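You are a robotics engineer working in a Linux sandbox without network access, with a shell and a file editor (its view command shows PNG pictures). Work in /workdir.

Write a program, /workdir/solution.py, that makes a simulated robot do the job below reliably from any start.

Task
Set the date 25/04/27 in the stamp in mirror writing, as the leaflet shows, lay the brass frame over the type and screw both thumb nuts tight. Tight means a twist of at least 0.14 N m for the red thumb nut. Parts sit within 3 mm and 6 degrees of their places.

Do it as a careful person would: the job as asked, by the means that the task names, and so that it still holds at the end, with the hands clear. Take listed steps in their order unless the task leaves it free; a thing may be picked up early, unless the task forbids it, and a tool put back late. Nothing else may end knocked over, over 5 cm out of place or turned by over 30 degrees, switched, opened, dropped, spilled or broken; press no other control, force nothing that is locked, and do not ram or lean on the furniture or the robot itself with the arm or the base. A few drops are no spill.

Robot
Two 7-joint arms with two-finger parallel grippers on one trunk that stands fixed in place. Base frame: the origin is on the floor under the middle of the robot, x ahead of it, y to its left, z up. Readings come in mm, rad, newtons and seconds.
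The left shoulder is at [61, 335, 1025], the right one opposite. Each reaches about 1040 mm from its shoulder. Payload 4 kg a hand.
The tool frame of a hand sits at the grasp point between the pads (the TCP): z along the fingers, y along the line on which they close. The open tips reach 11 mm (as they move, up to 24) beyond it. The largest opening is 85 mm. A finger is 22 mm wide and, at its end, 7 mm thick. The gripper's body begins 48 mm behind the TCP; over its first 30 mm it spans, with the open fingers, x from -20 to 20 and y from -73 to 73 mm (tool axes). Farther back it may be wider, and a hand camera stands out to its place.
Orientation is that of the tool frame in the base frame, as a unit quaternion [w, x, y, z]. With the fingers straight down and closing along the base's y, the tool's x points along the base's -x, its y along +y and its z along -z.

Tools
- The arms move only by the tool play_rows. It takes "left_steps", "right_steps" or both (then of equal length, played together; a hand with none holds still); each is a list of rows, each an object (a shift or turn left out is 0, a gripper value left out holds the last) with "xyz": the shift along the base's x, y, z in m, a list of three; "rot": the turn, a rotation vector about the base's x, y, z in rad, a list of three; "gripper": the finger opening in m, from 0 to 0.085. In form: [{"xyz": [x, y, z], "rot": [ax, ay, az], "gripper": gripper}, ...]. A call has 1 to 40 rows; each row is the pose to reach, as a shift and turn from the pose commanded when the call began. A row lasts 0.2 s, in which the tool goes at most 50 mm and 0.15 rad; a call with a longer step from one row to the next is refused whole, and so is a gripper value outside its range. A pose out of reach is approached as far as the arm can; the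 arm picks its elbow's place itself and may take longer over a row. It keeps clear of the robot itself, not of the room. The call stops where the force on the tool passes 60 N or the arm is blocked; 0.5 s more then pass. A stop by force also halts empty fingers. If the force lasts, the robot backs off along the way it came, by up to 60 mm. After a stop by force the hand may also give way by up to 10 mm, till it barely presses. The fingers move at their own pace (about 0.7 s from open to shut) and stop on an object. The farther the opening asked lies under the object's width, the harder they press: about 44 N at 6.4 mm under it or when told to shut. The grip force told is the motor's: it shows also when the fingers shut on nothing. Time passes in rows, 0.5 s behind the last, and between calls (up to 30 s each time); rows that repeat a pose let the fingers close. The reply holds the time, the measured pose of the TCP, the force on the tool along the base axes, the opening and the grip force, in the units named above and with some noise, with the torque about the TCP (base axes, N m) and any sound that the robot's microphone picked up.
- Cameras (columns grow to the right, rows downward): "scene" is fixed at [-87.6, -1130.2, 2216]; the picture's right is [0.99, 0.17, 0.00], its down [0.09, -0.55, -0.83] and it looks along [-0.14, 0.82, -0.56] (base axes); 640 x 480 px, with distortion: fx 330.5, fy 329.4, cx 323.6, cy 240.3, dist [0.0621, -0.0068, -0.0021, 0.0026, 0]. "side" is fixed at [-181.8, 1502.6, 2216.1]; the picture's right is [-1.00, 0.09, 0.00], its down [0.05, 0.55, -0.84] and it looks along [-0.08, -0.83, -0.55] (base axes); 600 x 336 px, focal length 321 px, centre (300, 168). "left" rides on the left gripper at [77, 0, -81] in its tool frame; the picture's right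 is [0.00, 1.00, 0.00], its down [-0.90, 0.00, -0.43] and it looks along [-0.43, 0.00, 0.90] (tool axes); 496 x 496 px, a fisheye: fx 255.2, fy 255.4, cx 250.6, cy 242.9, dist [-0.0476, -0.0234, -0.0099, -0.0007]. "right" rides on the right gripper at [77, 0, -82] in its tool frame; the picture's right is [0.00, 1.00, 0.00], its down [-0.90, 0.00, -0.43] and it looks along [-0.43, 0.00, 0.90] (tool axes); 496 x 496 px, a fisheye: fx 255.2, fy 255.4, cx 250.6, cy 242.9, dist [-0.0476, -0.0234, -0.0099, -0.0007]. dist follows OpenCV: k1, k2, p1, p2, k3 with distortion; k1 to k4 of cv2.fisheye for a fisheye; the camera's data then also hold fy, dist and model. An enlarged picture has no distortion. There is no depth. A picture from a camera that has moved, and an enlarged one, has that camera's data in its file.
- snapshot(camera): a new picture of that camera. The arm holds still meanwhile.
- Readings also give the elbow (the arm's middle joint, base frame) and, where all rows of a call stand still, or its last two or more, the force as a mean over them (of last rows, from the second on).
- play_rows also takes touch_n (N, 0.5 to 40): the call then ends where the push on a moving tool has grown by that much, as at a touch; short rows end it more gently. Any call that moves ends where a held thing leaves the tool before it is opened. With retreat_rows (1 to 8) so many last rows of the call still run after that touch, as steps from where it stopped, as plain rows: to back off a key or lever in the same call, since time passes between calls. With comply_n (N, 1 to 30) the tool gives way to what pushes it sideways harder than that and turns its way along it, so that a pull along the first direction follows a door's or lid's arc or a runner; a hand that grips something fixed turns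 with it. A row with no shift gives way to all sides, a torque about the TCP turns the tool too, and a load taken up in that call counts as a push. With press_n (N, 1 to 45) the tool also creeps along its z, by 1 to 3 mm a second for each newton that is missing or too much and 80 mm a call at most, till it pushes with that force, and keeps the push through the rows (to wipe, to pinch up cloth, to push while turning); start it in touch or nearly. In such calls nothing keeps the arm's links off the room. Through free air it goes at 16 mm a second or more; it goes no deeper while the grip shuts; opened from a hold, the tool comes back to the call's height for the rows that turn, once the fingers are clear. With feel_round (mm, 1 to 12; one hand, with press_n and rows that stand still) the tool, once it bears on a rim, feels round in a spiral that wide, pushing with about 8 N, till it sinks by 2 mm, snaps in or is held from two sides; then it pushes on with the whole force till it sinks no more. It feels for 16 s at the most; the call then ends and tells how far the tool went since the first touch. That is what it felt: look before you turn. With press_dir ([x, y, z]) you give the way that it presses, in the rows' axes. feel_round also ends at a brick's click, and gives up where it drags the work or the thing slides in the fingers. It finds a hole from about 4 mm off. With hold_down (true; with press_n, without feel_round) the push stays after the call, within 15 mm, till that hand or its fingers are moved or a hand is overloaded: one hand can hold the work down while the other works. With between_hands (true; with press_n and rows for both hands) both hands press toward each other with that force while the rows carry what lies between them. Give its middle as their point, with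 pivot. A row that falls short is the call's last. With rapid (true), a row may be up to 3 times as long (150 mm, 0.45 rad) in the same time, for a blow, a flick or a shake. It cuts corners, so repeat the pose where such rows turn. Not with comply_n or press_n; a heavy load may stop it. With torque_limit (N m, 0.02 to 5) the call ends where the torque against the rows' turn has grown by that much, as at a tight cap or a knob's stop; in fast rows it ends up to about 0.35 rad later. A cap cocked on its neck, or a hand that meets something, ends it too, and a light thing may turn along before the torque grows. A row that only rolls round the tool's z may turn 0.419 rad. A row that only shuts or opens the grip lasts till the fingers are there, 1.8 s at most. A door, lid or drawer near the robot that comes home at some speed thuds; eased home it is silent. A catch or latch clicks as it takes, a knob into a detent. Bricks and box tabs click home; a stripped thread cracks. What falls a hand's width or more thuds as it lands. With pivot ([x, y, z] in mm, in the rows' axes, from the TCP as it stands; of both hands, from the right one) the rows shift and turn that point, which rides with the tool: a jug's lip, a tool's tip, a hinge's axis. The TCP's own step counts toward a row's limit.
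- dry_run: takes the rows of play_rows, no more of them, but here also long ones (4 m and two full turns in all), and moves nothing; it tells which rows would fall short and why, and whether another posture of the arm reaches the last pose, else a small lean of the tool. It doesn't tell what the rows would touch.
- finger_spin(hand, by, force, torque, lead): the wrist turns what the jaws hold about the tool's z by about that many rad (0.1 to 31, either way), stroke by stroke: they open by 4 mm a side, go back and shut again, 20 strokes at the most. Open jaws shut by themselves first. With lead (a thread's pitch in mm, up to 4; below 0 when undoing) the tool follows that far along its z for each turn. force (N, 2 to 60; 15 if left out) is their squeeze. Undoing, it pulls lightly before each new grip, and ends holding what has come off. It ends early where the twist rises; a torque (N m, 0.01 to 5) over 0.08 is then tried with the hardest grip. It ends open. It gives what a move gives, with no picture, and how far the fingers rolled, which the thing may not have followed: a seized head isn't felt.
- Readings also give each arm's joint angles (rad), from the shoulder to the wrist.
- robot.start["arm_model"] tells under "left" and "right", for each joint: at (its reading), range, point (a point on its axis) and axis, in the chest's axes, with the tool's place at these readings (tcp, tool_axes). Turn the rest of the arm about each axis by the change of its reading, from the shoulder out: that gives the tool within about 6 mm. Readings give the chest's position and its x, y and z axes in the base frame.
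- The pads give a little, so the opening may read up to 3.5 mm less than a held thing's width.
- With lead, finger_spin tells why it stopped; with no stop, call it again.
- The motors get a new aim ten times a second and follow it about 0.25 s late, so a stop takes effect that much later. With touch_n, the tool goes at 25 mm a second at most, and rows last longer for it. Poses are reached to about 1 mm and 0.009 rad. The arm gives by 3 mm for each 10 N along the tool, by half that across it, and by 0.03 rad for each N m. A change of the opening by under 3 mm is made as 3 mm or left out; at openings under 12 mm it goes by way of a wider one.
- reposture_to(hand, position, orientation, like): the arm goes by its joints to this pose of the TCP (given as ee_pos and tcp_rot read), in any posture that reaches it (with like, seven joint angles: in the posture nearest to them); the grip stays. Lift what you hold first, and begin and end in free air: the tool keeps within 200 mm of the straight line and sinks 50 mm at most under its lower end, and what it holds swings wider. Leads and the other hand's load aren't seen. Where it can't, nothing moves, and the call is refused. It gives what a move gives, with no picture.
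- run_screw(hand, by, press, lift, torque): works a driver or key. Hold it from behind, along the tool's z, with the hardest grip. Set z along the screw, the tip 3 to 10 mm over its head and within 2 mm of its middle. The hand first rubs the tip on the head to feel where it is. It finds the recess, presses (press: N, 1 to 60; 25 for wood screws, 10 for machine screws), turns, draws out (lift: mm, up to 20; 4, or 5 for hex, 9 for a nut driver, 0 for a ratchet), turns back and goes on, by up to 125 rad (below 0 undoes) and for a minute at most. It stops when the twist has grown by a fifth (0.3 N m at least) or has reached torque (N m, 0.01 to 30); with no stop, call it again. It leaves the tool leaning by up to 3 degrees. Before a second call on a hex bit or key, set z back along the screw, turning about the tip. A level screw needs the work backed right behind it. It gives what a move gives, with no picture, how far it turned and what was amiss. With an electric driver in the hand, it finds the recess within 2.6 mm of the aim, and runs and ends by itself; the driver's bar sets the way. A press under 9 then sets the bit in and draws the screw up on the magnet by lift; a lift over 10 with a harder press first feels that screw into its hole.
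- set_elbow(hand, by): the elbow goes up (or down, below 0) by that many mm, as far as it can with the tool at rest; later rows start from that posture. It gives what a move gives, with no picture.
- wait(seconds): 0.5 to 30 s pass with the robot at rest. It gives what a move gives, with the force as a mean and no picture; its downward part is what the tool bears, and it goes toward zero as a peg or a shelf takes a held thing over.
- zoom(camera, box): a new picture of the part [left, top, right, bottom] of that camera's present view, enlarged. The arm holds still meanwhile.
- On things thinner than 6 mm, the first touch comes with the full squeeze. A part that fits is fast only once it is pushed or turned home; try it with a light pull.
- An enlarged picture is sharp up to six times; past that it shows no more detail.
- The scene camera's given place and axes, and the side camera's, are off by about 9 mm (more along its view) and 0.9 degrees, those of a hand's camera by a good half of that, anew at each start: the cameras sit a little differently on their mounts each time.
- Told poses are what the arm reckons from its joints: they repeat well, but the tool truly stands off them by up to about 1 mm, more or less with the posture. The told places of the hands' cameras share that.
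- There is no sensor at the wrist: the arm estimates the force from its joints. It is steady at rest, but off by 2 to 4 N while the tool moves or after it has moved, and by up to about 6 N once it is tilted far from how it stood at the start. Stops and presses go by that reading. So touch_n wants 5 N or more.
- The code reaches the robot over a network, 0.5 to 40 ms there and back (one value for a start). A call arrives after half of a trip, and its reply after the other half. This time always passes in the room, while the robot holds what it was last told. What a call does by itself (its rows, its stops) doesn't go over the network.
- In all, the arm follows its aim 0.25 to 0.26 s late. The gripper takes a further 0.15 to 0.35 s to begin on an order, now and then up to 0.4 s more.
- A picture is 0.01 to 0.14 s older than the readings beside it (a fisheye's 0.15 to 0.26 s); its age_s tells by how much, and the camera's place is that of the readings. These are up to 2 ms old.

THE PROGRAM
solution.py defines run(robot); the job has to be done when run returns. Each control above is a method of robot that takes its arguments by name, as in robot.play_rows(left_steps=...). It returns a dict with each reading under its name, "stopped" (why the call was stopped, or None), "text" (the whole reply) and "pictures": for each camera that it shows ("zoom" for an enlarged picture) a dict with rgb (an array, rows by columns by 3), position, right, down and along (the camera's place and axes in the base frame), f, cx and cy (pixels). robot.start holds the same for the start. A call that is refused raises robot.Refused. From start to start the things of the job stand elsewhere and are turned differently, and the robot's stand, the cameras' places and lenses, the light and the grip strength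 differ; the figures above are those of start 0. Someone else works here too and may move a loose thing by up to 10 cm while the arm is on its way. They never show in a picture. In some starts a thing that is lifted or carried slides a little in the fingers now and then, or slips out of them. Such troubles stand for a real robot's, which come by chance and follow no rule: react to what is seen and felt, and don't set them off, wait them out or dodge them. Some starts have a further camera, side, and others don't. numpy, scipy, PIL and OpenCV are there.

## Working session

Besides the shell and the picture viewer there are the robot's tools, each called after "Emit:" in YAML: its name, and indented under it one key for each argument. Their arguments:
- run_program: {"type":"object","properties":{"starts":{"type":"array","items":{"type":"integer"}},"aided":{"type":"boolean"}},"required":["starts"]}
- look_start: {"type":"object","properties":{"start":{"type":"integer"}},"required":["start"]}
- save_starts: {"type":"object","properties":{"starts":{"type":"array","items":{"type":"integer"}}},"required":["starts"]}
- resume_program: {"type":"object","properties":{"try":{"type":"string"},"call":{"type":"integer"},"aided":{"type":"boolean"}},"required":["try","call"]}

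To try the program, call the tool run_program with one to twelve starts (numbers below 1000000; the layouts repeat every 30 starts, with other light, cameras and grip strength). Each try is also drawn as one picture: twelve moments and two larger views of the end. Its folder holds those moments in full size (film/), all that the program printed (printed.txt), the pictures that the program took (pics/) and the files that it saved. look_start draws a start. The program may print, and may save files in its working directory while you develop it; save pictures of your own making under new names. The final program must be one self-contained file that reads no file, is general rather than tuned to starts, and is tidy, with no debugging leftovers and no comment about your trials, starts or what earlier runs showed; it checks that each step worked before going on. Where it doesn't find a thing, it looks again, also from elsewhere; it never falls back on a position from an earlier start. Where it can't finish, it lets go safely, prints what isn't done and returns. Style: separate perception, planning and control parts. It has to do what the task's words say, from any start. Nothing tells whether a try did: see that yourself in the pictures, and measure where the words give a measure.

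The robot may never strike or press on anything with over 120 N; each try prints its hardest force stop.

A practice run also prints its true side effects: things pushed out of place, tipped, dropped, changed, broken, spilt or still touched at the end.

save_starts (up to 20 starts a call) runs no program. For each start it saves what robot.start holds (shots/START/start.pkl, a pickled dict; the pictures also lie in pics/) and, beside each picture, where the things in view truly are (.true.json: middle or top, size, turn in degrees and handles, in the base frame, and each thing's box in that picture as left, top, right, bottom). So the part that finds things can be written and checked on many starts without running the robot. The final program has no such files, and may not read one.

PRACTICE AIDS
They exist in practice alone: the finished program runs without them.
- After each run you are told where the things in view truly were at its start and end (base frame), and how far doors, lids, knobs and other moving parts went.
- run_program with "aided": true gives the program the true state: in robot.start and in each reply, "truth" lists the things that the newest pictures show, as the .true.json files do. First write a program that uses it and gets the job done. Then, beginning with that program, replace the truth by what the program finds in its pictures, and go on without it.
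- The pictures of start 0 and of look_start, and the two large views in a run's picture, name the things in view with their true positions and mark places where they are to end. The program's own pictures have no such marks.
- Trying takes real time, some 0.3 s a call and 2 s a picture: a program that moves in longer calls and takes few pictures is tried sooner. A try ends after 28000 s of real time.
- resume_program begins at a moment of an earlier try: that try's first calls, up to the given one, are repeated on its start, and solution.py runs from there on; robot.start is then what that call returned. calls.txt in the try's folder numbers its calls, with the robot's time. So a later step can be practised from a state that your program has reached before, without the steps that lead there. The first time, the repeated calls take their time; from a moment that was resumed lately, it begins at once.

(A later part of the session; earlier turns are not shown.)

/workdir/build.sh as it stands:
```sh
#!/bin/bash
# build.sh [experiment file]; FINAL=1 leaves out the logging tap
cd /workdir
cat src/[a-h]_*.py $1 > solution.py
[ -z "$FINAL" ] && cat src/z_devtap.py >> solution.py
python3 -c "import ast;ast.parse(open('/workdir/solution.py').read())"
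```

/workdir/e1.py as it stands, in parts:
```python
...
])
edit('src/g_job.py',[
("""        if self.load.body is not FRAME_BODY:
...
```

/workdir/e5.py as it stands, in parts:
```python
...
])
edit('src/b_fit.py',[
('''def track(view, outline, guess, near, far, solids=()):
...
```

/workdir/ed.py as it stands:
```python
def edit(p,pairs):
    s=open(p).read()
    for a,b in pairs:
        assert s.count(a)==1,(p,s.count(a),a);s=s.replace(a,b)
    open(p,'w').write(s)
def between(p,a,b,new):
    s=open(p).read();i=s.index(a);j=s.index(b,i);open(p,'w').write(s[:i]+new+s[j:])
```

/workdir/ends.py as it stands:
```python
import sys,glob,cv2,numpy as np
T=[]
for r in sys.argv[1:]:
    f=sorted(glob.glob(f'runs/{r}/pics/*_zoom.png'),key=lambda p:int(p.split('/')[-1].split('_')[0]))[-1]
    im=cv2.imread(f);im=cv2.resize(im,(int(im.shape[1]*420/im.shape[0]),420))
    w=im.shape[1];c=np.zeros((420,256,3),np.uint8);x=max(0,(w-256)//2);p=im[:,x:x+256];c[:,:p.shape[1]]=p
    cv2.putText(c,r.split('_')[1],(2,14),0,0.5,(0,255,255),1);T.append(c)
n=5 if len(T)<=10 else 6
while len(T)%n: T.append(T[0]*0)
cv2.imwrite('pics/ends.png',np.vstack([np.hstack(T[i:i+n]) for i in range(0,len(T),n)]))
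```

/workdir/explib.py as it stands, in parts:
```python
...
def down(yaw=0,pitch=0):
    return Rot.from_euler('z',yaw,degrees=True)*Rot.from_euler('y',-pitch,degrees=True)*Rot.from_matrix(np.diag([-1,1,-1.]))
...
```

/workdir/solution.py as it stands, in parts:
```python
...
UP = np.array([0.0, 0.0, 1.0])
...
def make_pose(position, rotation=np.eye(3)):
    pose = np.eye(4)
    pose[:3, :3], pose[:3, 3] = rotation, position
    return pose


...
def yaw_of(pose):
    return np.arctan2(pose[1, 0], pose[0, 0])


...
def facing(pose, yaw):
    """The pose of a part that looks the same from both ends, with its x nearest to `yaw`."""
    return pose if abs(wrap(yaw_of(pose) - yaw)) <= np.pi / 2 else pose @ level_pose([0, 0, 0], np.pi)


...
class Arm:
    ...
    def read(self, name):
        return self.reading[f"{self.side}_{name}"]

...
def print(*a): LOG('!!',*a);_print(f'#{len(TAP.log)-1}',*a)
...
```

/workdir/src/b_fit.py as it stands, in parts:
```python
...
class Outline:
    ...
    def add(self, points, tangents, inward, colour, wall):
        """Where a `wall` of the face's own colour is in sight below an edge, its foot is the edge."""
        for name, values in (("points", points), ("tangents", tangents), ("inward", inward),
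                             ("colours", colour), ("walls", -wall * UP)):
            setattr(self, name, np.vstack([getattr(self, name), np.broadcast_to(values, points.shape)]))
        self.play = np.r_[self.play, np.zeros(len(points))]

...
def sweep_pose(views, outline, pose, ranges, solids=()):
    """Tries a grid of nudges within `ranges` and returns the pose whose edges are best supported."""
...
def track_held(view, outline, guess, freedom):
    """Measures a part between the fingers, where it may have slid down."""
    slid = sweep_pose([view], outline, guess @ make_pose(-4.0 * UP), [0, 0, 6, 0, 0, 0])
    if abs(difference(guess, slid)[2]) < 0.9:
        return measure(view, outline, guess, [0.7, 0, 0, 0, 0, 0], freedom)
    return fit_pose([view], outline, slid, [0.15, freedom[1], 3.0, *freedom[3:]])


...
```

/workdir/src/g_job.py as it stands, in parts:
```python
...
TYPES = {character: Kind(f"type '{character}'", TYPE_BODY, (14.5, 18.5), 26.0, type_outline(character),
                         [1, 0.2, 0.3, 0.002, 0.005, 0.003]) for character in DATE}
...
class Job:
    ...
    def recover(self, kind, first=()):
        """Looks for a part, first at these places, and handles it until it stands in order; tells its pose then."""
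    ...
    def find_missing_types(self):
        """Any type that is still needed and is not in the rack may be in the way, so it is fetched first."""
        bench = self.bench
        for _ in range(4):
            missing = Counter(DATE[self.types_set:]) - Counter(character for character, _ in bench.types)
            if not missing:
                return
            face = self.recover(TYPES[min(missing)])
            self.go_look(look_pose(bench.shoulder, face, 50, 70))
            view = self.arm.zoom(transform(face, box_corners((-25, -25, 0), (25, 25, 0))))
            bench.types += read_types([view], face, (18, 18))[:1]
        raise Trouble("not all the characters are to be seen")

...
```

```bash
cd /workdir; cp -r src src_032; python3 - <<'E'
from ed import *
edit('src/b_fit.py',[('''where it may have slid down."""
    slid = sweep_pose([view], outline, guess @ make_pose(-4.0 * UP), [0, 0, 6, 0, 0, 0])''','''where it may have slid down or up."""
    slid = sweep_pose([view], outline, guess @ make_pose(-2.0 * UP), [0, 0, 8, 0, 0, 0])''')])
edit('src/g_job.py',[('face = self.recover(TYPES[min(missing)])','face = facing(self.recover(TYPES[min(missing)]), yaw_of(bench.mat))')])
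E
FINAL=1 ./build.sh; awk 'length>120' solution.py; python3 -m pyflakes solution.py 2>&1 | head; python3 - <<'E'
import ast,re,collections
s=open('/workdir/solution.py').read()
t=ast.parse(s)
names=set()
for n in ast.walk(t):
    if isinstance(n,(ast.FunctionDef,ast.ClassDef)): names.add(n.name)
for n in t.body:
    if isinstance(n,ast.Assign):
        for x in ast.walk(n.targets[0]):
            if isinstance(x,ast.Name): names.add(x.id)
print([n for n in names if len(re.findall(r'\b'+n+r'\b',s))<2])
E
wc solution.py; tail -15 solution.py; grep -n "open(\|truth\|pickle" solution.py
```

```text
python3.13: No module named pyflakes
[]
  2178  13153 108173 solution.py
        self.inspect()
        self.tight = True


def run(robot):
    job = Job(robot)
    try:
        job.do()
    except (Trouble, robot.Refused) as trouble:
        print(f"Stopped: {trouble}. Not done: {', '.join(job.undone())}.")
    try:
        if job.bench:
            job.withdraw()
    except (Trouble, robot.Refused) as trouble:
        print(f"The hand could not be taken clear: {trouble}")
```

Emit:
run_program:
  starts: [100,101,102,103,104,105,106,107,108,109,110,111]

```text
start 100: the program ran to its end; ended at 889 s after 462 calls; force stops 0; side effects: none; picture: runs/033_start100/film.png
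truly, at the start (base frame, mm): date stamp holder middle [607.0, -482.0, 745.0], turned -125.0 degrees; zero type middle [718.0, -234.0, 744.0], turned -138.0 degrees; two type middle [661.0, -285.0, 744.0], turned -138.0 degrees; two type middle [633.0, -311.0, 744.0], turned -138.0 degrees; four type middle [577.0, -362.0, 744.0], turned -138.0 degrees; five type middle [680.0, -193.0, 744.0], turned -138.0 degrees; seven type middle [652.0, -218.0, 744.0], turned -138.0 degrees; slash type middle [595.0, -269.0, 744.0], turned -138.0 degrees; slash type middle [567.0, -295.0, 744.0], turned -138.0 degrees; brass clamp frame middle [438.0, -471.0, 732.0], turned -122.0 degrees; red thumb nut middle [713.0, -381.0, 726.0], turned 138.0 degrees; red thumb nut middle [293.0, -602.0, 726.0], turned 24.0 degrees; drinking water tap middle [484.0, 103.0, 807.0], turned to 0.0 degrees (shut 0.0, open 25.0); frame rest middle [438.0, -471.0, 725.0], turned -122.0 degrees; three type middle [605.0, -336.0, 744.0], turned -138.0 degrees; date stamp leaflet middle [821.0, -557.0, 853.0], turned -136.0 degrees
truly, at the end (base frame, mm): date stamp holder middle [610.0, -480.0, 745.0], turned -125.0 degrees; zero type middle [605.0, -488.0, 760.0], turned -125.0 degrees; two type middle [574.0, -531.0, 760.0], turned -125.0 degrees; two type middle [636.0, -443.0, 760.0], turned -125.0 degrees; four type middle [615.0, -473.0, 760.0], turned -125.0 degrees; five type middle [584.0, -517.0, 760.0], turned -125.0 degrees; seven type middle [647.0, -429.0, 760.0], turned -125.0 degrees; slash type middle [626.0, -458.0, 760.0], turned -126.0 degrees; slash type middle [595.0, -502.0, 760.0], turned -125.0 degrees; brass clamp frame middle [610.0, -480.0, 758.0], turned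 -125.0 degrees; red thumb nut middle [559.0, -553.0, 767.0], turned -161.0 degrees; red thumb nut middle [662.0, -408.0, 767.0], turned 60.0 degrees; frame rest middle [438.0, -471.0, 725.0], turned -122.0 degrees; three type middle [605.0, -336.0, 744.0], turned -138.0 degrees; type rack middle [628.0, -277.0, 726.0], turned -138.0 degrees; eight type middle [624.0, -244.0, 744.0], turned -138.0 degrees
truly, parts that move: drinking water tap turns from 0 (shut) to 25 (open) degrees: 0 at the start, 0 to 0 on the way, 0 at the end

start 101: the program ran to its end; ended at 906 s after 465 calls; force stops 0; side effects: none; picture: runs/033_start101/film.png
truly, at the start (base frame, mm): date stamp holder middle [416.0, 593.0, 745.0], turned -46.0 degrees; zero type middle [211.0, 655.0, 744.0], turned -45.0 degrees; two type middle [266.0, 601.0, 744.0], turned -45.0 degrees; two type middle [293.0, 575.0, 744.0], turned -45.0 degrees; four type middle [347.0, 521.0, 744.0], turned -45.0 degrees; five type middle [172.0, 615.0, 744.0], turned -45.0 degrees; seven type middle [199.0, 588.0, 744.0], turned -45.0 degrees; slash type middle [253.0, 535.0, 744.0], turned -45.0 degrees; slash type middle [280.0, 508.0, 744.0], turned -45.0 degrees; brass clamp frame middle [479.0, 391.0, 732.0], turned -42.0 degrees; red thumb nut middle [525.0, 590.0, 726.0], turned 131.0 degrees; red thumb nut middle [556.0, 448.0, 726.0], turned 80.0 degrees; date stamp leaflet middle [529.0, 784.0, 853.0], turned -45.0 degrees; three type middle [320.0, 548.0, 744.0], turned -45.0 degrees; one type middle [238.0, 628.0, 744.0], turned -45.0 degrees; type rack middle [259.0, 568.0, 726.0], turned -45.0 degrees
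truly, at the end (base frame, mm): date stamp holder middle [420.0, 596.0, 745.0], turned -47.0 degrees; zero type middle [426.0, 588.0, 760.0], turned -47.0 degrees; two type middle [390.0, 628.0, 760.0], turned -47.0 degrees; two type middle [463.0, 549.0, 760.0], turned -47.0 degrees; four type middle [414.0, 602.0, 760.0], turned -47.0 degrees; five type middle [451.0, 562.0, 760.0], turned -47.0 degrees; seven type middle [377.0, 641.0, 760.0], turned -47.0 degrees; slash type middle [439.0, 575.0, 760.0], turned -47.0 degrees; slash type middle [402.0, 615.0, 760.0], turned -47.0 degrees; brass clamp frame middle [419.0, 595.0, 758.0], turned -47.0 degrees; red thumb nut middle [481.0, 531.0, 767.0], turned -174.0 degrees; red thumb nut middle [360.0, 661.0, 767.0], turned 165.0 degrees; three type middle [320.0, 548.0, 744.0], turned -45.0 degrees; frame rest middle [479.0, 391.0, 725.0], turned -42.0 degrees; type rack middle [259.0, 568.0, 726.0], turned -45.0 degrees; eight type middle [226.0, 561.0, 744.0], turned -45.0 degrees

start 102: the program ran to its end; ended at 1035 s after 528 calls; force stops 0; side effects: none; picture: runs/033_start102/film.png
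truly, at the start (base frame, mm): date stamp holder middle [502.0, -606.0, 745.0], turned 27.0 degrees; zero type middle [739.0, -268.0, 744.0], turned -132.0 degrees; two type middle [687.0, -324.0, 744.0], turned -132.0 degrees; two type middle [662.0, -352.0, 744.0], turned -132.0 degrees; four type middle [611.0, -408.0, 744.0], turned -132.0 degrees; five type middle [697.0, -230.0, 744.0], turned -132.0 degrees; seven type middle [672.0, -258.0, 744.0], turned -132.0 degrees; slash type middle [620.0, -314.0, 744.0], turned -132.0 degrees; slash type middle [595.0, -343.0, 744.0], turned -132.0 degrees; brass clamp frame middle [416.0, -446.0, 732.0], turned -135.0 degrees; red thumb nut middle [422.0, -721.0, 726.0], turned 15.0 degrees; red thumb nut middle [692.0, -435.0, 726.0], turned 90.0 degrees; drinking water tap middle [484.0, 103.0, 807.0], turned to 0.0 degrees (shut 0.0, open 25.0); frame rest middle [416.0, -446.0, 725.0], turned -135.0 degrees; mango pouch middle [314.0, 384.0, 902.0], turned -43.0 degrees
truly, at the end (base frame, mm): date stamp holder middle [507.0, -608.0, 745.0], turned 26.0 degrees; zero type middle [499.0, -611.0, 760.0], turned -154.0 degrees; two type middle [451.0, -635.0, 760.0], turned -154.0 degrees; two type middle [548.0, -588.0, 760.0], turned -154.0 degrees; four type middle [515.0, -603.0, 760.0], turned -154.0 degrees; five type middle [466.0, -627.0, 760.0], turned -154.0 degrees; seven type middle [564.0, -580.0, 760.0], turned -154.0 degrees; slash type middle [483.0, -619.0, 760.0], turned -154.0 degrees; slash type middle [531.0, -595.0, 760.0], turned -154.0 degrees; brass clamp frame middle [507.0, -607.0, 758.0], turned -154.0 degrees; red thumb nut middle [427.0, -647.0, 767.0], turned -20.0 degrees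; red thumb nut middle [587.0, -569.0, 767.0], turned 112.0 degrees; frame rest middle [416.0, -446.0, 725.0], turned -135.0 degrees; three type middle [636.0, -380.0, 744.0], turned -132.0 degrees; eight type middle [646.0, -286.0, 744.0], turned -132.0 degrees; type rack middle [654.0, -319.0, 726.0], turned -132.0 degrees
truly, parts that move: drinking water tap turns from 0 (shut) to 25 (open) degrees: 0 at the start, 0 to 0 on the way, 0 at the end

start 103: the program ran to its end; ended at 1023 s after 521 calls; force stops 0; side effects: none; picture: runs/033_start103/film.png
truly, at the start (base frame, mm): date stamp holder middle [410.0, -598.0, 745.0], turned -168.0 degrees; zero type middle [690.0, -219.0, 744.0], turned -124.0 degrees; two type middle [648.0, -283.0, 744.0], turned -124.0 degrees; two type middle [627.0, -314.0, 744.0], turned -124.0 degrees; four type middle [585.0, -378.0, 744.0], turned -124.0 degrees; five type middle [643.0, -188.0, 744.0], turned -124.0 degrees; seven type middle [622.0, -220.0, 744.0], turned -124.0 degrees; slash type middle [580.0, -283.0, 744.0], turned -124.0 degrees; slash type middle [559.0, -315.0, 744.0], turned -124.0 degrees; brass clamp frame middle [408.0, -425.0, 732.0], turned -137.0 degrees; red thumb nut middle [302.0, -458.0, 726.0], turned -24.0 degrees; red thumb nut middle [566.0, -476.0, 726.0], turned -32.0 degrees; drinking water tap middle [449.0, 138.0, 807.0], turned to 0.0 degrees (shut 0.0, open 25.0); frame rest middle [408.0, -425.0, 725.0], turned -137.0 degrees; three type middle [606.0, -346.0, 744.0], turned -124.0 degrees; mailer leaflet middle [475.0, -821.0, 853.0], turned 45.0 degrees
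truly, at the end (base frame, mm): date stamp holder middle [413.0, -600.0, 745.0], turned -169.0 degrees; zero type middle [405.0, -602.0, 760.0], turned -169.0 degrees; two type middle [458.0, -591.0, 760.0], turned -169.0 degrees; two type middle [351.0, -612.0, 760.0], turned -169.0 degrees; four type middle [422.0, -598.0, 760.0], turned -168.0 degrees; five type middle [370.0, -609.0, 760.0], turned -169.0 degrees; seven type middle [475.0, -587.0, 760.0], turned -169.0 degrees; slash type middle [387.0, -605.0, 760.0], turned -168.0 degrees; slash type middle [440.0, -594.0, 760.0], turned -169.0 degrees; brass clamp frame middle [412.0, -599.0, 758.0], turned -169.0 degrees; red thumb nut middle [326.0, -618.0, 767.0], turned 8.0 degrees; red thumb nut middle [501.0, -582.0, 767.0], turned 135.0 degrees; frame rest middle [408.0, -425.0, 725.0], turned -137.0 degrees; three type middle [606.0, -346.0, 744.0], turned -124.0 degrees; eight type middle [601.0, -252.0, 744.0], turned -124.0 degrees; type rack middle [614.0, -283.0, 726.0], turned -124.0 degrees
truly, parts that move: drinking water tap turns from 0 (shut) to 25 (open) degrees: 0 at the start, 0 to 0 on the way, 0 at the end

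start 104: the program ran to its end; ended at 1030 s after 525 calls; force stops 0; side effects: none; picture: runs/033_start104/film.png
truly, at the start (base frame, mm): date stamp holder middle [864.0, 298.0, 745.0], turned -93.0 degrees; zero type middle [722.0, 489.0, 744.0], turned -92.0 degrees; two type middle [719.0, 413.0, 744.0], turned -92.0 degrees; two type middle [718.0, 375.0, 744.0], turned -92.0 degrees; four type middle [716.0, 299.0, 744.0], turned -92.0 degrees; five type middle [666.0, 490.0, 744.0], turned -92.0 degrees; seven type middle [665.0, 452.0, 744.0], turned -92.0 degrees; slash type middle [662.0, 376.0, 744.0], turned -92.0 degrees; slash type middle [661.0, 338.0, 744.0], turned -92.0 degrees; brass clamp frame middle [678.0, 59.0, 732.0], turned -98.0 degrees; red thumb nut middle [784.0, 336.0, 726.0], turned -168.0 degrees; red thumb nut middle [758.0, 227.0, 726.0], turned 114.0 degrees; drinking water tap middle [320.0, 565.0, 807.0], turned to 0.0 degrees (shut 0.0, open 25.0); eight type middle [663.0, 414.0, 744.0], turned -92.0 degrees; type rack middle [691.0, 395.0, 726.0], turned -92.0 degrees; one type middle [720.0, 451.0, 744.0], turned -92.0 degrees
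truly, at the end (base frame, mm): date stamp holder middle [633.0, 169.0, 745.0], turned -99.0 degrees; zero type middle [631.0, 160.0, 760.0], turned -99.0 degrees; two type middle [623.0, 107.0, 760.0], turned -99.0 degrees; two type middle [640.0, 214.0, 760.0], turned -99.0 degrees; four type middle [634.0, 178.0, 760.0], turned -99.0 degrees; five type middle [626.0, 125.0, 760.0], turned -99.0 degrees; seven type middle [642.0, 231.0, 760.0], turned -99.0 degrees; slash type middle [637.0, 195.0, 760.0], turned -99.0 degrees; slash type middle [628.0, 142.0, 760.0], turned -99.0 degrees; brass clamp frame middle [632.0, 170.0, 758.0], turned -99.0 degrees; red thumb nut middle [647.0, 257.0, 767.0], turned -96.0 degrees; red thumb nut middle [619.0, 81.0, 767.0], turned 24.0 degrees; three type middle [717.0, 337.0, 744.0], turned -92.0 degrees; frame rest middle [678.0, 59.0, 725.0], turned -98.0 degrees; type rack middle [690.0, 395.0, 726.0], turned -92.0 degrees; eight type middle [663.0, 414.0, 744.0], turned -92.0 degrees
truly, parts that move: drinking water tap turns from 0 (shut) to 25 (open) degrees: 0 at the start, 0 to 0 on the way, 0 at the end

start 105: the program ran to its end; ended at 1041 s after 531 calls; force stops 0; side effects: none; picture: runs/033_start105/film.png
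truly, at the start (base frame, mm): date stamp holder middle [715.0, -58.0, 745.0], turned -129.0 degrees; zero type middle [722.0, 367.0, 744.0], turned -98.0 degrees; two type middle [712.0, 292.0, 744.0], turned -98.0 degrees; two type middle [707.0, 254.0, 744.0], turned -98.0 degrees; four type middle [696.0, 179.0, 744.0], turned -98.0 degrees; five type middle [667.0, 375.0, 744.0], turned -98.0 degrees; seven type middle [661.0, 337.0, 744.0], turned -98.0 degrees; slash type middle [651.0, 262.0, 744.0], turned -98.0 degrees; slash type middle [646.0, 224.0, 744.0], turned -98.0 degrees; brass clamp frame middle [567.0, -26.0, 732.0], turned -80.0 degrees; red thumb nut middle [579.0, 155.0, 726.0], turned -19.0 degrees; red thumb nut middle [781.0, 168.0, 726.0], turned 160.0 degrees; eight type middle [656.0, 299.0, 744.0], turned -98.0 degrees; one type middle [717.0, 330.0, 744.0], turned -98.0 degrees; type rack middle [682.0, 277.0, 726.0], turned -98.0 degrees; three type middle [702.0, 217.0, 744.0], turned -98.0 degrees
truly, at the end (base frame, mm): date stamp holder middle [691.0, 9.0, 745.0], turned -120.0 degrees; zero type middle [686.0, 1.0, 760.0], turned -120.0 degrees; two type middle [659.0, -45.0, 760.0], turned -120.0 degrees; two type middle [714.0, 48.0, 760.0], turned -120.0 degrees; four type middle [696.0, 17.0, 760.0], turned -120.0 degrees; five type middle [668.0, -30.0, 760.0], turned -120.0 degrees; seven type middle [723.0, 64.0, 760.0], turned -120.0 degrees; slash type middle [677.0, -15.0, 760.0], turned -120.0 degrees; slash type middle [704.0, 32.0, 760.0], turned -120.0 degrees; brass clamp frame middle [691.0, 10.0, 758.0], turned -120.0 degrees; red thumb nut middle [646.0, -68.0, 767.0], turned -125.0 degrees; red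 thumb nut middle [736.0, 86.0, 767.0], turned -166.0 degrees; three type middle [701.0, 217.0, 744.0], turned -98.0 degrees; frame rest middle [567.0, -26.0, 725.0], turned -80.0 degrees; eight type middle [656.0, 300.0, 744.0], turned -98.0 degrees; type rack middle [681.0, 277.0, 726.0], turned -98.0 degrees

start 106: the program ran to its end; ended at 1114 s after 580 calls; force stops 0; side effects: none; picture: runs/033_start106/film.png
truly, at the start (base frame, mm): date stamp holder middle [643.0, -551.0, 745.0], turned -148.0 degrees; zero type middle [764.0, -279.0, 744.0], turned -143.0 degrees; two type middle [703.0, -325.0, 744.0], turned -143.0 degrees; two type middle [672.0, -348.0, 744.0], turned -143.0 degrees; four type middle [611.0, -393.0, 744.0], turned -143.0 degrees; five type middle [730.0, -234.0, 744.0], turned -143.0 degrees; seven type middle [700.0, -257.0, 744.0], turned -143.0 degrees; slash type middle [639.0, -303.0, 744.0], turned -143.0 degrees; slash type middle [608.0, -325.0, 744.0], turned -143.0 degrees; brass clamp frame middle [477.0, -541.0, 732.0], turned -110.0 degrees; red thumb nut middle [773.0, -355.0, 726.0], turned -147.0 degrees; red thumb nut middle [327.0, -573.0, 726.0], turned 53.0 degrees; drinking water tap middle [520.0, 67.0, 807.0], turned to 0.0 degrees (shut 0.0, open 25.0); frame rest middle [477.0, -541.0, 725.0], turned -110.0 degrees; eight type middle [669.0, -280.0, 744.0], turned -143.0 degrees; mailer leaflet middle [545.0, -892.0, 853.0], turned 45.0 degrees
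truly, at the end (base frame, mm): date stamp holder middle [648.0, -550.0, 745.0], turned -149.0 degrees; zero type middle [640.0, -554.0, 760.0], turned -149.0 degrees; two type middle [593.0, -582.0, 760.0], turned -149.0 degrees; two type middle [686.0, -527.0, 760.0], turned -150.0 degrees; four type middle [655.0, -545.0, 760.0], turned -149.0 degrees; five type middle [608.0, -573.0, 760.0], turned -149.0 degrees; seven type middle [702.0, -518.0, 760.0], turned -150.0 degrees; slash type middle [670.0, -536.0, 760.0], turned -149.0 degrees; slash type middle [624.0, -564.0, 760.0], turned -149.0 degrees; brass clamp frame middle [647.0, -550.0, 758.0], turned -149.0 degrees; red thumb nut middle [724.0, -505.0, 767.0], turned -175.0 degrees; red thumb nut middle [571.0, -595.0, 767.0], turned 146.0 degrees; frame rest middle [477.0, -541.0, 725.0], turned -110.0 degrees; three type middle [642.0, -370.0, 744.0], turned -143.0 degrees; mango pouch middle [349.0, 348.0, 902.0], turned -43.0 degrees; type rack middle [671.0, -314.0, 726.0], turned -143.0 degrees
truly, parts that move: drinking water tap turns from 0 (shut) to 25 (open) degrees: 0 at the start, 0 to 0 on the way, 0 at the end
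Looking again: the arm was stopped: stopped in row 5 (right hand): the held thing left the tool; the commanded pose is now the measured one.
Putting the type '2' right.

start 107: the program ran to its end; ended at 948 s after 498 calls; force stops 0; side effects: none; picture: runs/033_start107/film.png
truly, at the start (base frame, mm): date stamp holder middle [591.0, 395.0, 745.0], turned -15.0 degrees; zero type middle [248.0, 635.0, 744.0], turned -51.0 degrees; two type middle [296.0, 576.0, 744.0], turned -51.0 degrees; two type middle [320.0, 547.0, 744.0], turned -51.0 degrees; four type middle [369.0, 488.0, 744.0], turned -51.0 degrees; five type middle [205.0, 599.0, 744.0], turned -51.0 degrees; seven type middle [229.0, 570.0, 744.0], turned -51.0 degrees; slash type middle [277.0, 511.0, 744.0], turned -51.0 degrees; slash type middle [301.0, 482.0, 744.0], turned -51.0 degrees; brass clamp frame middle [469.0, 356.0, 732.0], turned -45.0 degrees; red thumb nut middle [456.0, 465.0, 726.0], turned 152.0 degrees; red thumb nut middle [465.0, 531.0, 726.0], turned 143.0 degrees; three type middle [344.0, 518.0, 744.0], turned -51.0 degrees; date stamp leaflet middle [556.0, 755.0, 853.0], turned -45.0 degrees; one type middle [272.0, 606.0, 744.0], turned -51.0 degrees; eight type middle [253.0, 541.0, 744.0], turned -51.0 degrees
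truly, at the end (base frame, mm): date stamp holder middle [600.0, 394.0, 745.0], turned -17.0 degrees; zero type middle [608.0, 391.0, 760.0], turned -17.0 degrees; two type middle [557.0, 407.0, 760.0], turned -17.0 degrees; two type middle [660.0, 375.0, 760.0], turned -17.0 degrees; four type middle [591.0, 396.0, 760.0], turned -17.0 degrees; five type middle [643.0, 381.0, 760.0], turned -17.0 degrees; seven type middle [539.0, 412.0, 760.0], turned -17.0 degrees; slash type middle [626.0, 386.0, 760.0], turned -17.0 degrees; slash type middle [574.0, 401.0, 760.0], turned -17.0 degrees; brass clamp frame middle [599.0, 393.0, 758.0], turned -17.0 degrees; red thumb nut middle [685.0, 368.0, 767.0], turned 114.0 degrees; red thumb nut middle [514.0, 420.0, 767.0], turned 67.0 degrees; three type middle [344.0, 518.0, 744.0], turned -51.0 degrees; frame rest middle [469.0, 356.0, 725.0], turned -45.0 degrees; type rack middle [287.0, 544.0, 726.0], turned -51.0 degrees; eight type middle [253.0, 541.0, 744.0], turned -51.0 degrees

start 108: the program ran to its end; ended at 973 s after 513 calls; force stops 0; side effects: none; picture: runs/033_start108/film.png
truly, at the start (base frame, mm): date stamp holder middle [371.0, 684.0, 745.0], turned -62.0 degrees; zero type middle [223.0, 672.0, 744.0], turned -52.0 degrees; two type middle [269.0, 612.0, 744.0], turned -52.0 degrees; two type middle [293.0, 582.0, 744.0], turned -52.0 degrees; four type middle [339.0, 521.0, 744.0], turned -52.0 degrees; five type middle [179.0, 638.0, 744.0], turned -52.0 degrees; seven type middle [202.0, 608.0, 744.0], turned -52.0 degrees; slash type middle [248.0, 547.0, 744.0], turned -52.0 degrees; slash type middle [271.0, 517.0, 744.0], turned -52.0 degrees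; brass clamp frame middle [501.0, 352.0, 732.0], turned -40.0 degrees; red thumb nut middle [539.0, 554.0, 726.0], turned -163.0 degrees; red thumb nut middle [483.0, 547.0, 726.0], turned -8.0 degrees; three type middle [316.0, 551.0, 744.0], turned -52.0 degrees; date stamp leaflet middle [518.0, 789.0, 853.0], turned -46.0 degrees; one type middle [246.0, 642.0, 744.0], turned -52.0 degrees; type rack middle [259.0, 580.0, 726.0], turned -52.0 degrees
truly, at the end (base frame, mm): date stamp holder middle [374.0, 687.0, 745.0], turned -62.0 degrees; zero type middle [378.0, 679.0, 760.0], turned -62.0 degrees; two type middle [404.0, 631.0, 760.0], turned -62.0 degrees; two type middle [352.0, 727.0, 760.0], turned -62.0 degrees; four type middle [370.0, 695.0, 760.0], turned -62.0 degrees; five type middle [395.0, 647.0, 760.0], turned -62.0 degrees; seven type middle [344.0, 743.0, 760.0], turned -62.0 degrees; slash type middle [361.0, 711.0, 760.0], turned -62.0 degrees; slash type middle [386.0, 663.0, 760.0], turned -62.0 degrees; brass clamp frame middle [373.0, 687.0, 758.0], turned -62.0 degrees; red thumb nut middle [332.0, 766.0, 767.0], turned 135.0 degrees; red thumb nut middle [416.0, 609.0, 767.0], turned -119.0 degrees; three type middle [316.0, 551.0, 744.0], turned -52.0 degrees; frame rest middle [501.0, 352.0, 725.0], turned -40.0 degrees; type rack middle [259.0, 580.0, 726.0], turned -52.0 degrees; eight type middle [225.0, 578.0, 744.0], turned -52.0 degrees

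start 109: the program ran to its end; ended at 931 s after 476 calls; force stops 0; side effects: none; picture: runs/033_start109/film.png
truly, at the start (base frame, mm): date stamp holder middle [642.0, -398.0, 745.0], turned 58.0 degrees; zero type middle [680.0, -225.0, 744.0], turned -132.0 degrees; two type middle [629.0, -281.0, 744.0], turned -132.0 degrees; two type middle [603.0, -309.0, 744.0], turned -132.0 degrees; four type middle [552.0, -366.0, 744.0], turned -132.0 degrees; five type middle [638.0, -187.0, 744.0], turned -132.0 degrees; seven type middle [612.0, -215.0, 744.0], turned -132.0 degrees; slash type middle [562.0, -272.0, 744.0], turned -132.0 degrees; slash type middle [536.0, -300.0, 744.0], turned -132.0 degrees; brass clamp frame middle [398.0, -444.0, 732.0], turned -131.0 degrees; red thumb nut middle [321.0, -576.0, 726.0], turned -49.0 degrees; red thumb nut middle [473.0, -577.0, 726.0], turned 8.0 degrees; drinking water tap middle [449.0, 138.0, 807.0], turned to 0.0 degrees (shut 0.0, open 25.0); mailer leaflet middle [475.0, -821.0, 853.0], turned 45.0 degrees; frame rest middle [398.0, -444.0, 725.0], turned -131.0 degrees; eight type middle [587.0, -244.0, 744.0], turned -132.0 degrees
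truly, at the end (base frame, mm): date stamp holder middle [643.0, -400.0, 745.0], turned 58.0 degrees; zero type middle [637.0, -407.0, 760.0], turned -123.0 degrees; two type middle [666.0, -361.0, 760.0], turned -122.0 degrees; two type middle [609.0, -453.0, 760.0], turned -122.0 degrees; four type middle [647.0, -392.0, 760.0], turned -122.0 degrees; five type middle [618.0, -438.0, 760.0], turned -122.0 degrees; seven type middle [675.0, -346.0, 760.0], turned -122.0 degrees; slash type middle [657.0, -376.0, 760.0], turned -122.0 degrees; slash type middle [628.0, -422.0, 760.0], turned -122.0 degrees; brass clamp frame middle [641.0, -400.0, 758.0], turned -122.0 degrees; red thumb nut middle [689.0, -324.0, 767.0], turned 15.0 degrees; red thumb nut middle [596.0, -475.0, 767.0], turned -125.0 degrees; frame rest middle [398.0, -444.0, 725.0], turned -131.0 degrees; three type middle [578.0, -338.0, 744.0], turned -132.0 degrees; eight type middle [587.0, -244.0, 744.0], turned -132.0 degrees; type rack middle [595.0, -277.0, 726.0], turned -132.0 degrees
truly, parts that move: drinking water tap turns from 0 (shut) to 25 (open) degrees: 0 at the start, 0 to 0 on the way, 0 at the end

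start 110: the program ran to its end; ended at 916 s after 492 calls; force stops 0; side effects: none; picture: runs/033_start110/film.png
truly, at the start (base frame, mm): date stamp holder middle [660.0, -379.0, 745.0], turned -143.0 degrees; zero type middle [678.0, -192.0, 744.0], turned -130.0 degrees; two type middle [629.0, -251.0, 744.0], turned -130.0 degrees; two type middle [605.0, -280.0, 744.0], turned -130.0 degrees; four type middle [557.0, -339.0, 744.0], turned -130.0 degrees; five type middle [635.0, -157.0, 744.0], turned -130.0 degrees; seven type middle [611.0, -186.0, 744.0], turned -130.0 degrees; slash type middle [562.0, -245.0, 744.0], turned -130.0 degrees; slash type middle [538.0, -274.0, 744.0], turned -130.0 degrees; brass clamp frame middle [399.0, -430.0, 732.0], turned -128.0 degrees; red thumb nut middle [368.0, -372.0, 726.0], turned 26.0 degrees; red thumb nut middle [565.0, -476.0, 726.0], turned -8.0 degrees; drinking water tap middle [449.0, 138.0, 807.0], turned to 0.0 degrees (shut 0.0, open 25.0); mailer leaflet middle [475.0, -821.0, 853.0], turned 45.0 degrees; frame rest middle [399.0, -430.0, 725.0], turned -128.0 degrees; eight type middle [586.0, -215.0, 744.0], turned -130.0 degrees
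truly, at the end (base frame, mm): date stamp holder middle [666.0, -377.0, 745.0], turned -143.0 degrees; zero type middle [659.0, -382.0, 760.0], turned -143.0 degrees; two type middle [702.0, -349.0, 760.0], turned -143.0 degrees; two type middle [616.0, -415.0, 760.0], turned -143.0 degrees; four type middle [673.0, -371.0, 760.0], turned -143.0 degrees; five type middle [630.0, -404.0, 760.0], turned -143.0 degrees; seven type middle [716.0, -338.0, 760.0], turned -143.0 degrees; slash type middle [644.0, -393.0, 760.0], turned -143.0 degrees; slash type middle [687.0, -360.0, 760.0], turned -143.0 degrees; brass clamp frame middle [666.0, -376.0, 758.0], turned -143.0 degrees; red thumb nut middle [737.0, -323.0, 767.0], turned 33.0 degrees; red thumb nut middle [595.0, -431.0, 767.0], turned -28.0 degrees; frame rest middle [399.0, -430.0, 725.0], turned -128.0 degrees; three type middle [581.0, -310.0, 744.0], turned -130.0 degrees; type rack middle [596.0, -248.0, 726.0], turned -130.0 degrees; eight type middle [586.0, -215.0, 744.0], turned -130.0 degrees
truly, parts that move: drinking water tap turns from 0 (shut) to 25 (open) degrees: 0 at the start, 0 to 0 on the way, 0 at the end

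start 111: the program ran to its end; ended at 1051 s after 544 calls; force stops 0; side effects: none; picture: runs/033_start111/film.png
truly, at the start (base frame, mm): date stamp holder middle [758.0, 318.0, 745.0], turned -107.0 degrees; zero type middle [629.0, 439.0, 744.0], turned -89.0 degrees; two type middle [630.0, 363.0, 744.0], turned -89.0 degrees; two type middle [630.0, 325.0, 744.0], turned -89.0 degrees; four type middle [631.0, 249.0, 744.0], turned -89.0 degrees; five type middle [573.0, 439.0, 744.0], turned -89.0 degrees; seven type middle [574.0, 401.0, 744.0], turned -89.0 degrees; slash type middle [574.0, 325.0, 744.0], turned -89.0 degrees; slash type middle [575.0, 287.0, 744.0], turned -89.0 degrees; brass clamp frame middle [560.0, 94.0, 732.0], turned -86.0 degrees; red thumb nut middle [698.0, -60.0, 726.0], turned -172.0 degrees; red thumb nut middle [757.0, 84.0, 726.0], turned -165.0 degrees; eight type middle [574.0, 363.0, 744.0], turned -89.0 degrees; one type middle [630.0, 401.0, 744.0], turned -89.0 degrees; type rack middle [602.0, 344.0, 726.0], turned -89.0 degrees; three type middle [631.0, 287.0, 744.0], turned -89.0 degrees
truly, at the end (base frame, mm): date stamp holder middle [741.0, 319.0, 745.0], turned -111.0 degrees; zero type middle [738.0, 311.0, 760.0], turned -111.0 degrees; two type middle [718.0, 261.0, 760.0], turned -111.0 degrees; two type middle [757.0, 361.0, 760.0], turned -111.0 degrees; four type middle [744.0, 328.0, 760.0], turned -111.0 degrees; five type middle [725.0, 277.0, 760.0], turned -111.0 degrees; seven type middle [763.0, 379.0, 760.0], turned -111.0 degrees; slash type middle [751.0, 345.0, 760.0], turned -111.0 degrees; slash type middle [731.0, 294.0, 760.0], turned -111.0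 degrees; brass clamp frame middle [741.0, 320.0, 758.0], turned -111.0 degrees; red thumb nut middle [773.0, 402.0, 767.0], turned -118.0 degrees; red thumb nut middle [709.0, 236.0, 767.0], turned 93.0 degrees; frame rest middle [560.0, 94.0, 725.0], turned -86.0 degrees; three type middle [631.0, 287.0, 744.0], turned -89.0 degrees; type rack middle [602.0, 344.0, 726.0], turned -89.0 degrees; eight type middle [574.0, 363.0, 744.0], turned -89.0 degrees
```

```bash
cd /workdir; cp solution.py solution_033.py; cp -r src src_033; python3 ends.py $(cd runs; ls -d 033_*); for d in runs/033_*; do echo "$d: $(cat $d/printed.txt | tr '\n' '|')"; done; tail -12 runs/033_start106/calls.txt | cut -c1-300
```

```text
runs/033_start100: 
runs/033_start101: 
runs/033_start102: 
runs/033_start103: 
runs/033_start104: 
runs/033_start105: 
runs/033_start106: Looking again: the arm was stopped: stopped in row 5 (right hand): the held thing left the tool; the commanded pose is now the measured one.|Putting the type '2' right.|
runs/033_start107: 
runs/033_start108: 
runs/033_start109: 
runs/033_start110: 
runs/033_start111: 
569 1099.3 s play_rows
570 1100.4 s play_rows
571 1102.0 s play_rows
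572 1103.9 s play_rows
573 1105.0 s play_rows
574 1107.0 s play_rows
575 1108.1 s play_rows
576 1108.1 s zoom
577 1110.0 s play_rows
578 1112.0 s play_rows
579 1112.0 s zoom
580 1113.9 s play_rows
```

View /workdir/pics/ends.png

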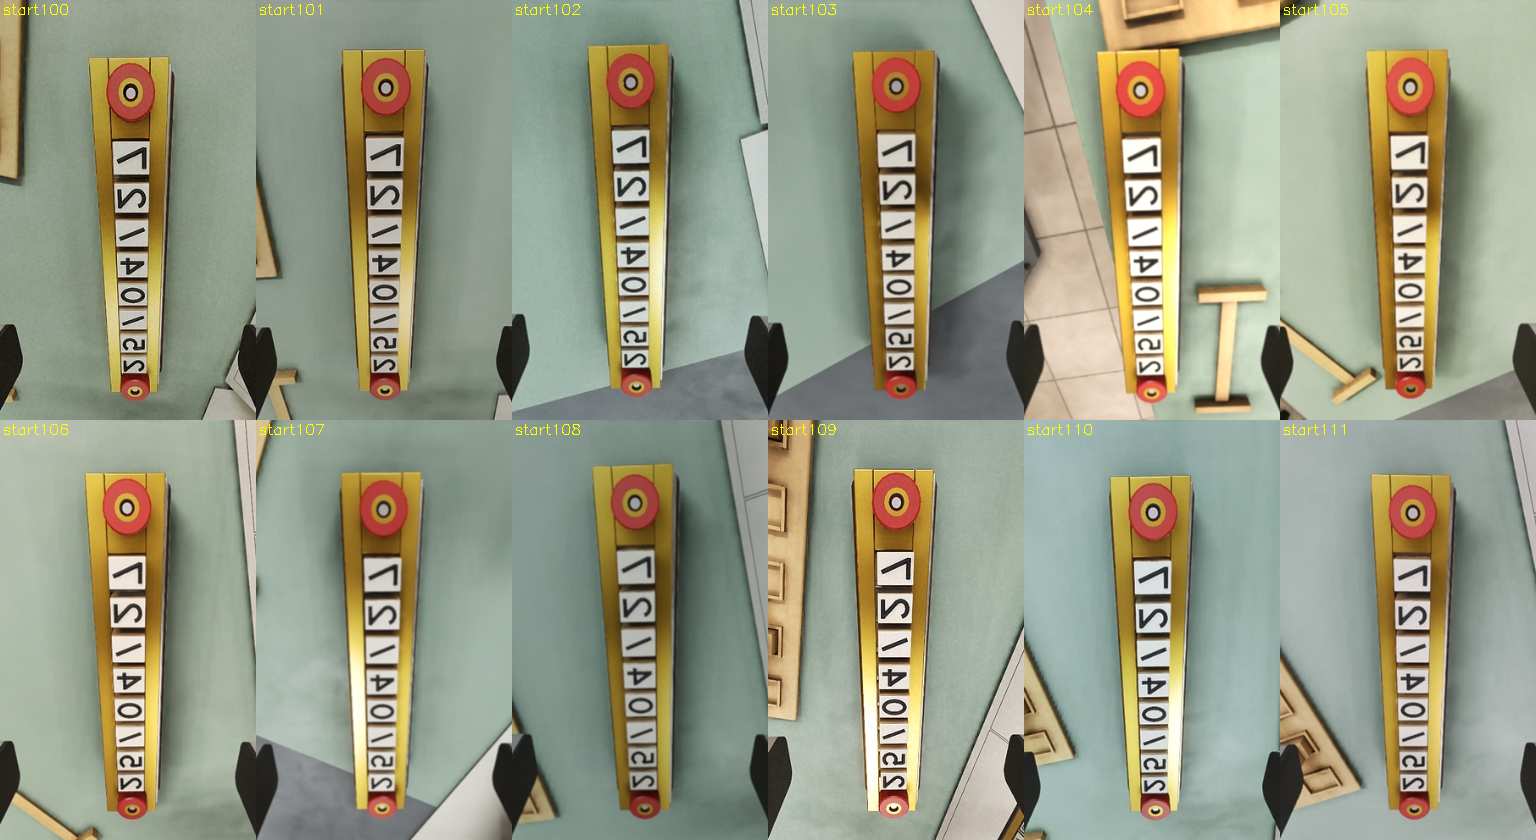

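View /workdir/runs/033_start106/film.png

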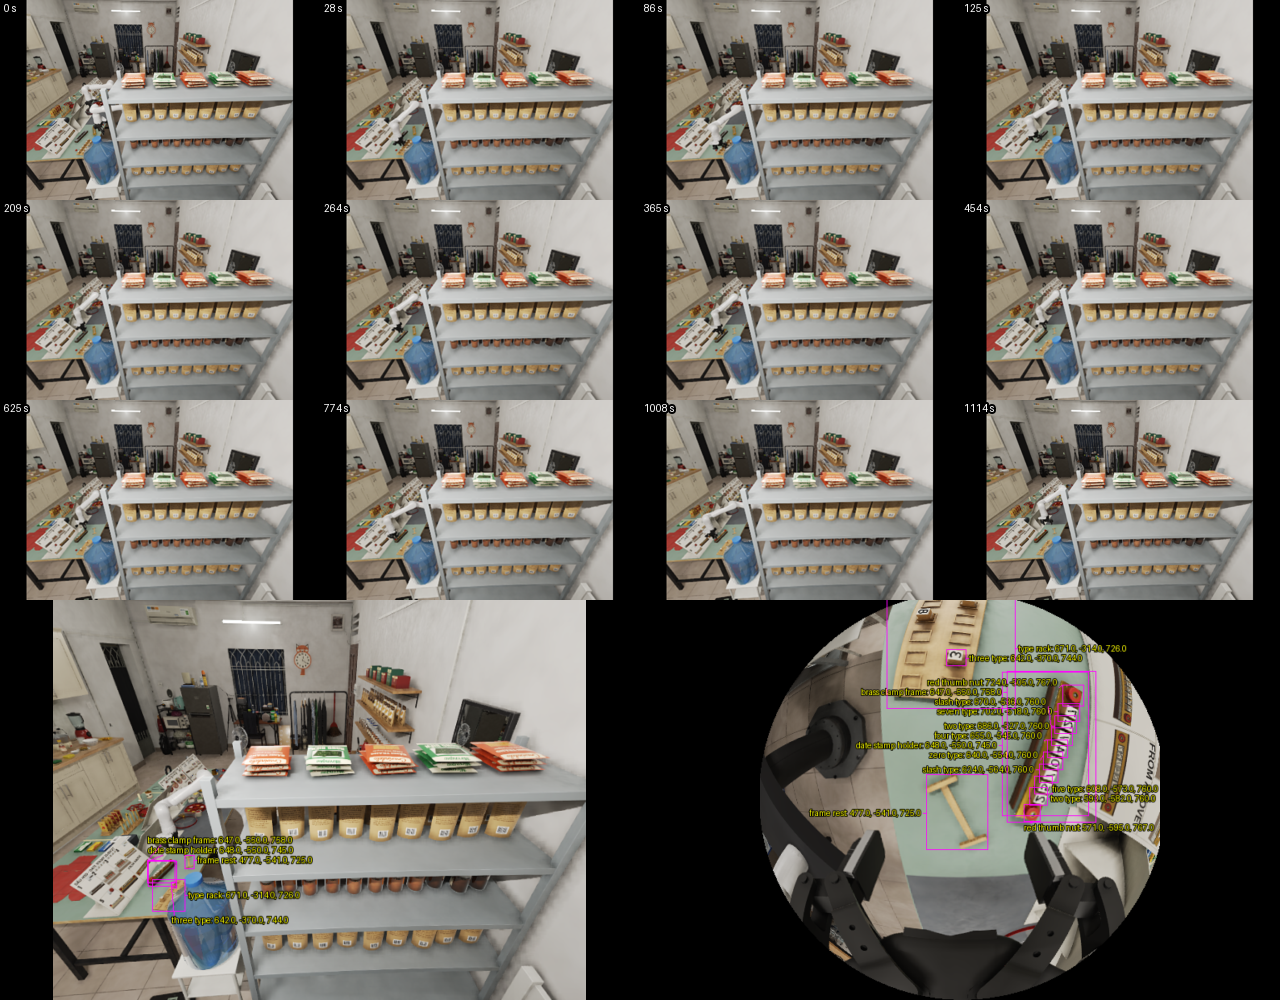

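```bash
cd /workdir; python3 - <<'E'
import glob,cv2,numpy as np
T=[]
for r in ('100','102','109','110'):
    fs=sorted(glob.glob(f'runs/033_start{r}/pics/*.png'),key=lambda p:int(p.split('/')[-1].split('_')[0]))
    print([f.split('/')[-1] for f in fs[:12]])
    sn=[f for f in fs if 'zoom' not in f and not f.split('/')[-1].startswith('000')][:3]
    z=[f for f in fs if 'zoom' in f][2]
    row=[]
    for f in sn[1:]+[z]:
        im=cv2.imread(f);s=400/max(im.shape[:2]);im=cv2.resize(im,None,fx=s,fy=s);c=np.zeros((400,400,3),np.uint8);c[:im.shape[0],:im.shape[1]]=im[:400,:400];row.append(c)
    T.append(np.vstack(row))
cv2.imwrite('pics/m.png',np.hstack(T))
E
ls pics | head -50
```

```text
['000_scene.png', '000_left.png', '000_right.png', '000_side.png', '005_zoom.png', '006_zoom.png', '008_right.png', '011_right.png', '013_right.png', '016_zoom.png', '018_zoom.png', '019_zoom.png']
['000_scene.png', '000_left.png', '000_right.png', '000_side.png', '005_zoom.png', '006_zoom.png', '008_right.png', '011_right.png', '013_right.png', '016_zoom.png', '019_zoom.png', '020_zoom.png']
['000_scene.png', '000_left.png', '000_right.png', '000_side.png', '005_zoom.png', '006_zoom.png', '008_right.png', '011_right.png', '013_right.png', '016_zoom.png', '018_zoom.png', '019_zoom.png']
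['000_scene.png', '000_left.png', '000_right.png', '000_side.png', '005_zoom.png', '006_zoom.png', '008_right.png', '011_right.png', '013_right.png', '016_zoom.png', '018_zoom.png', '019_zoom.png']
ends.png
m.png
m2.png
m3.png
m4.png
```

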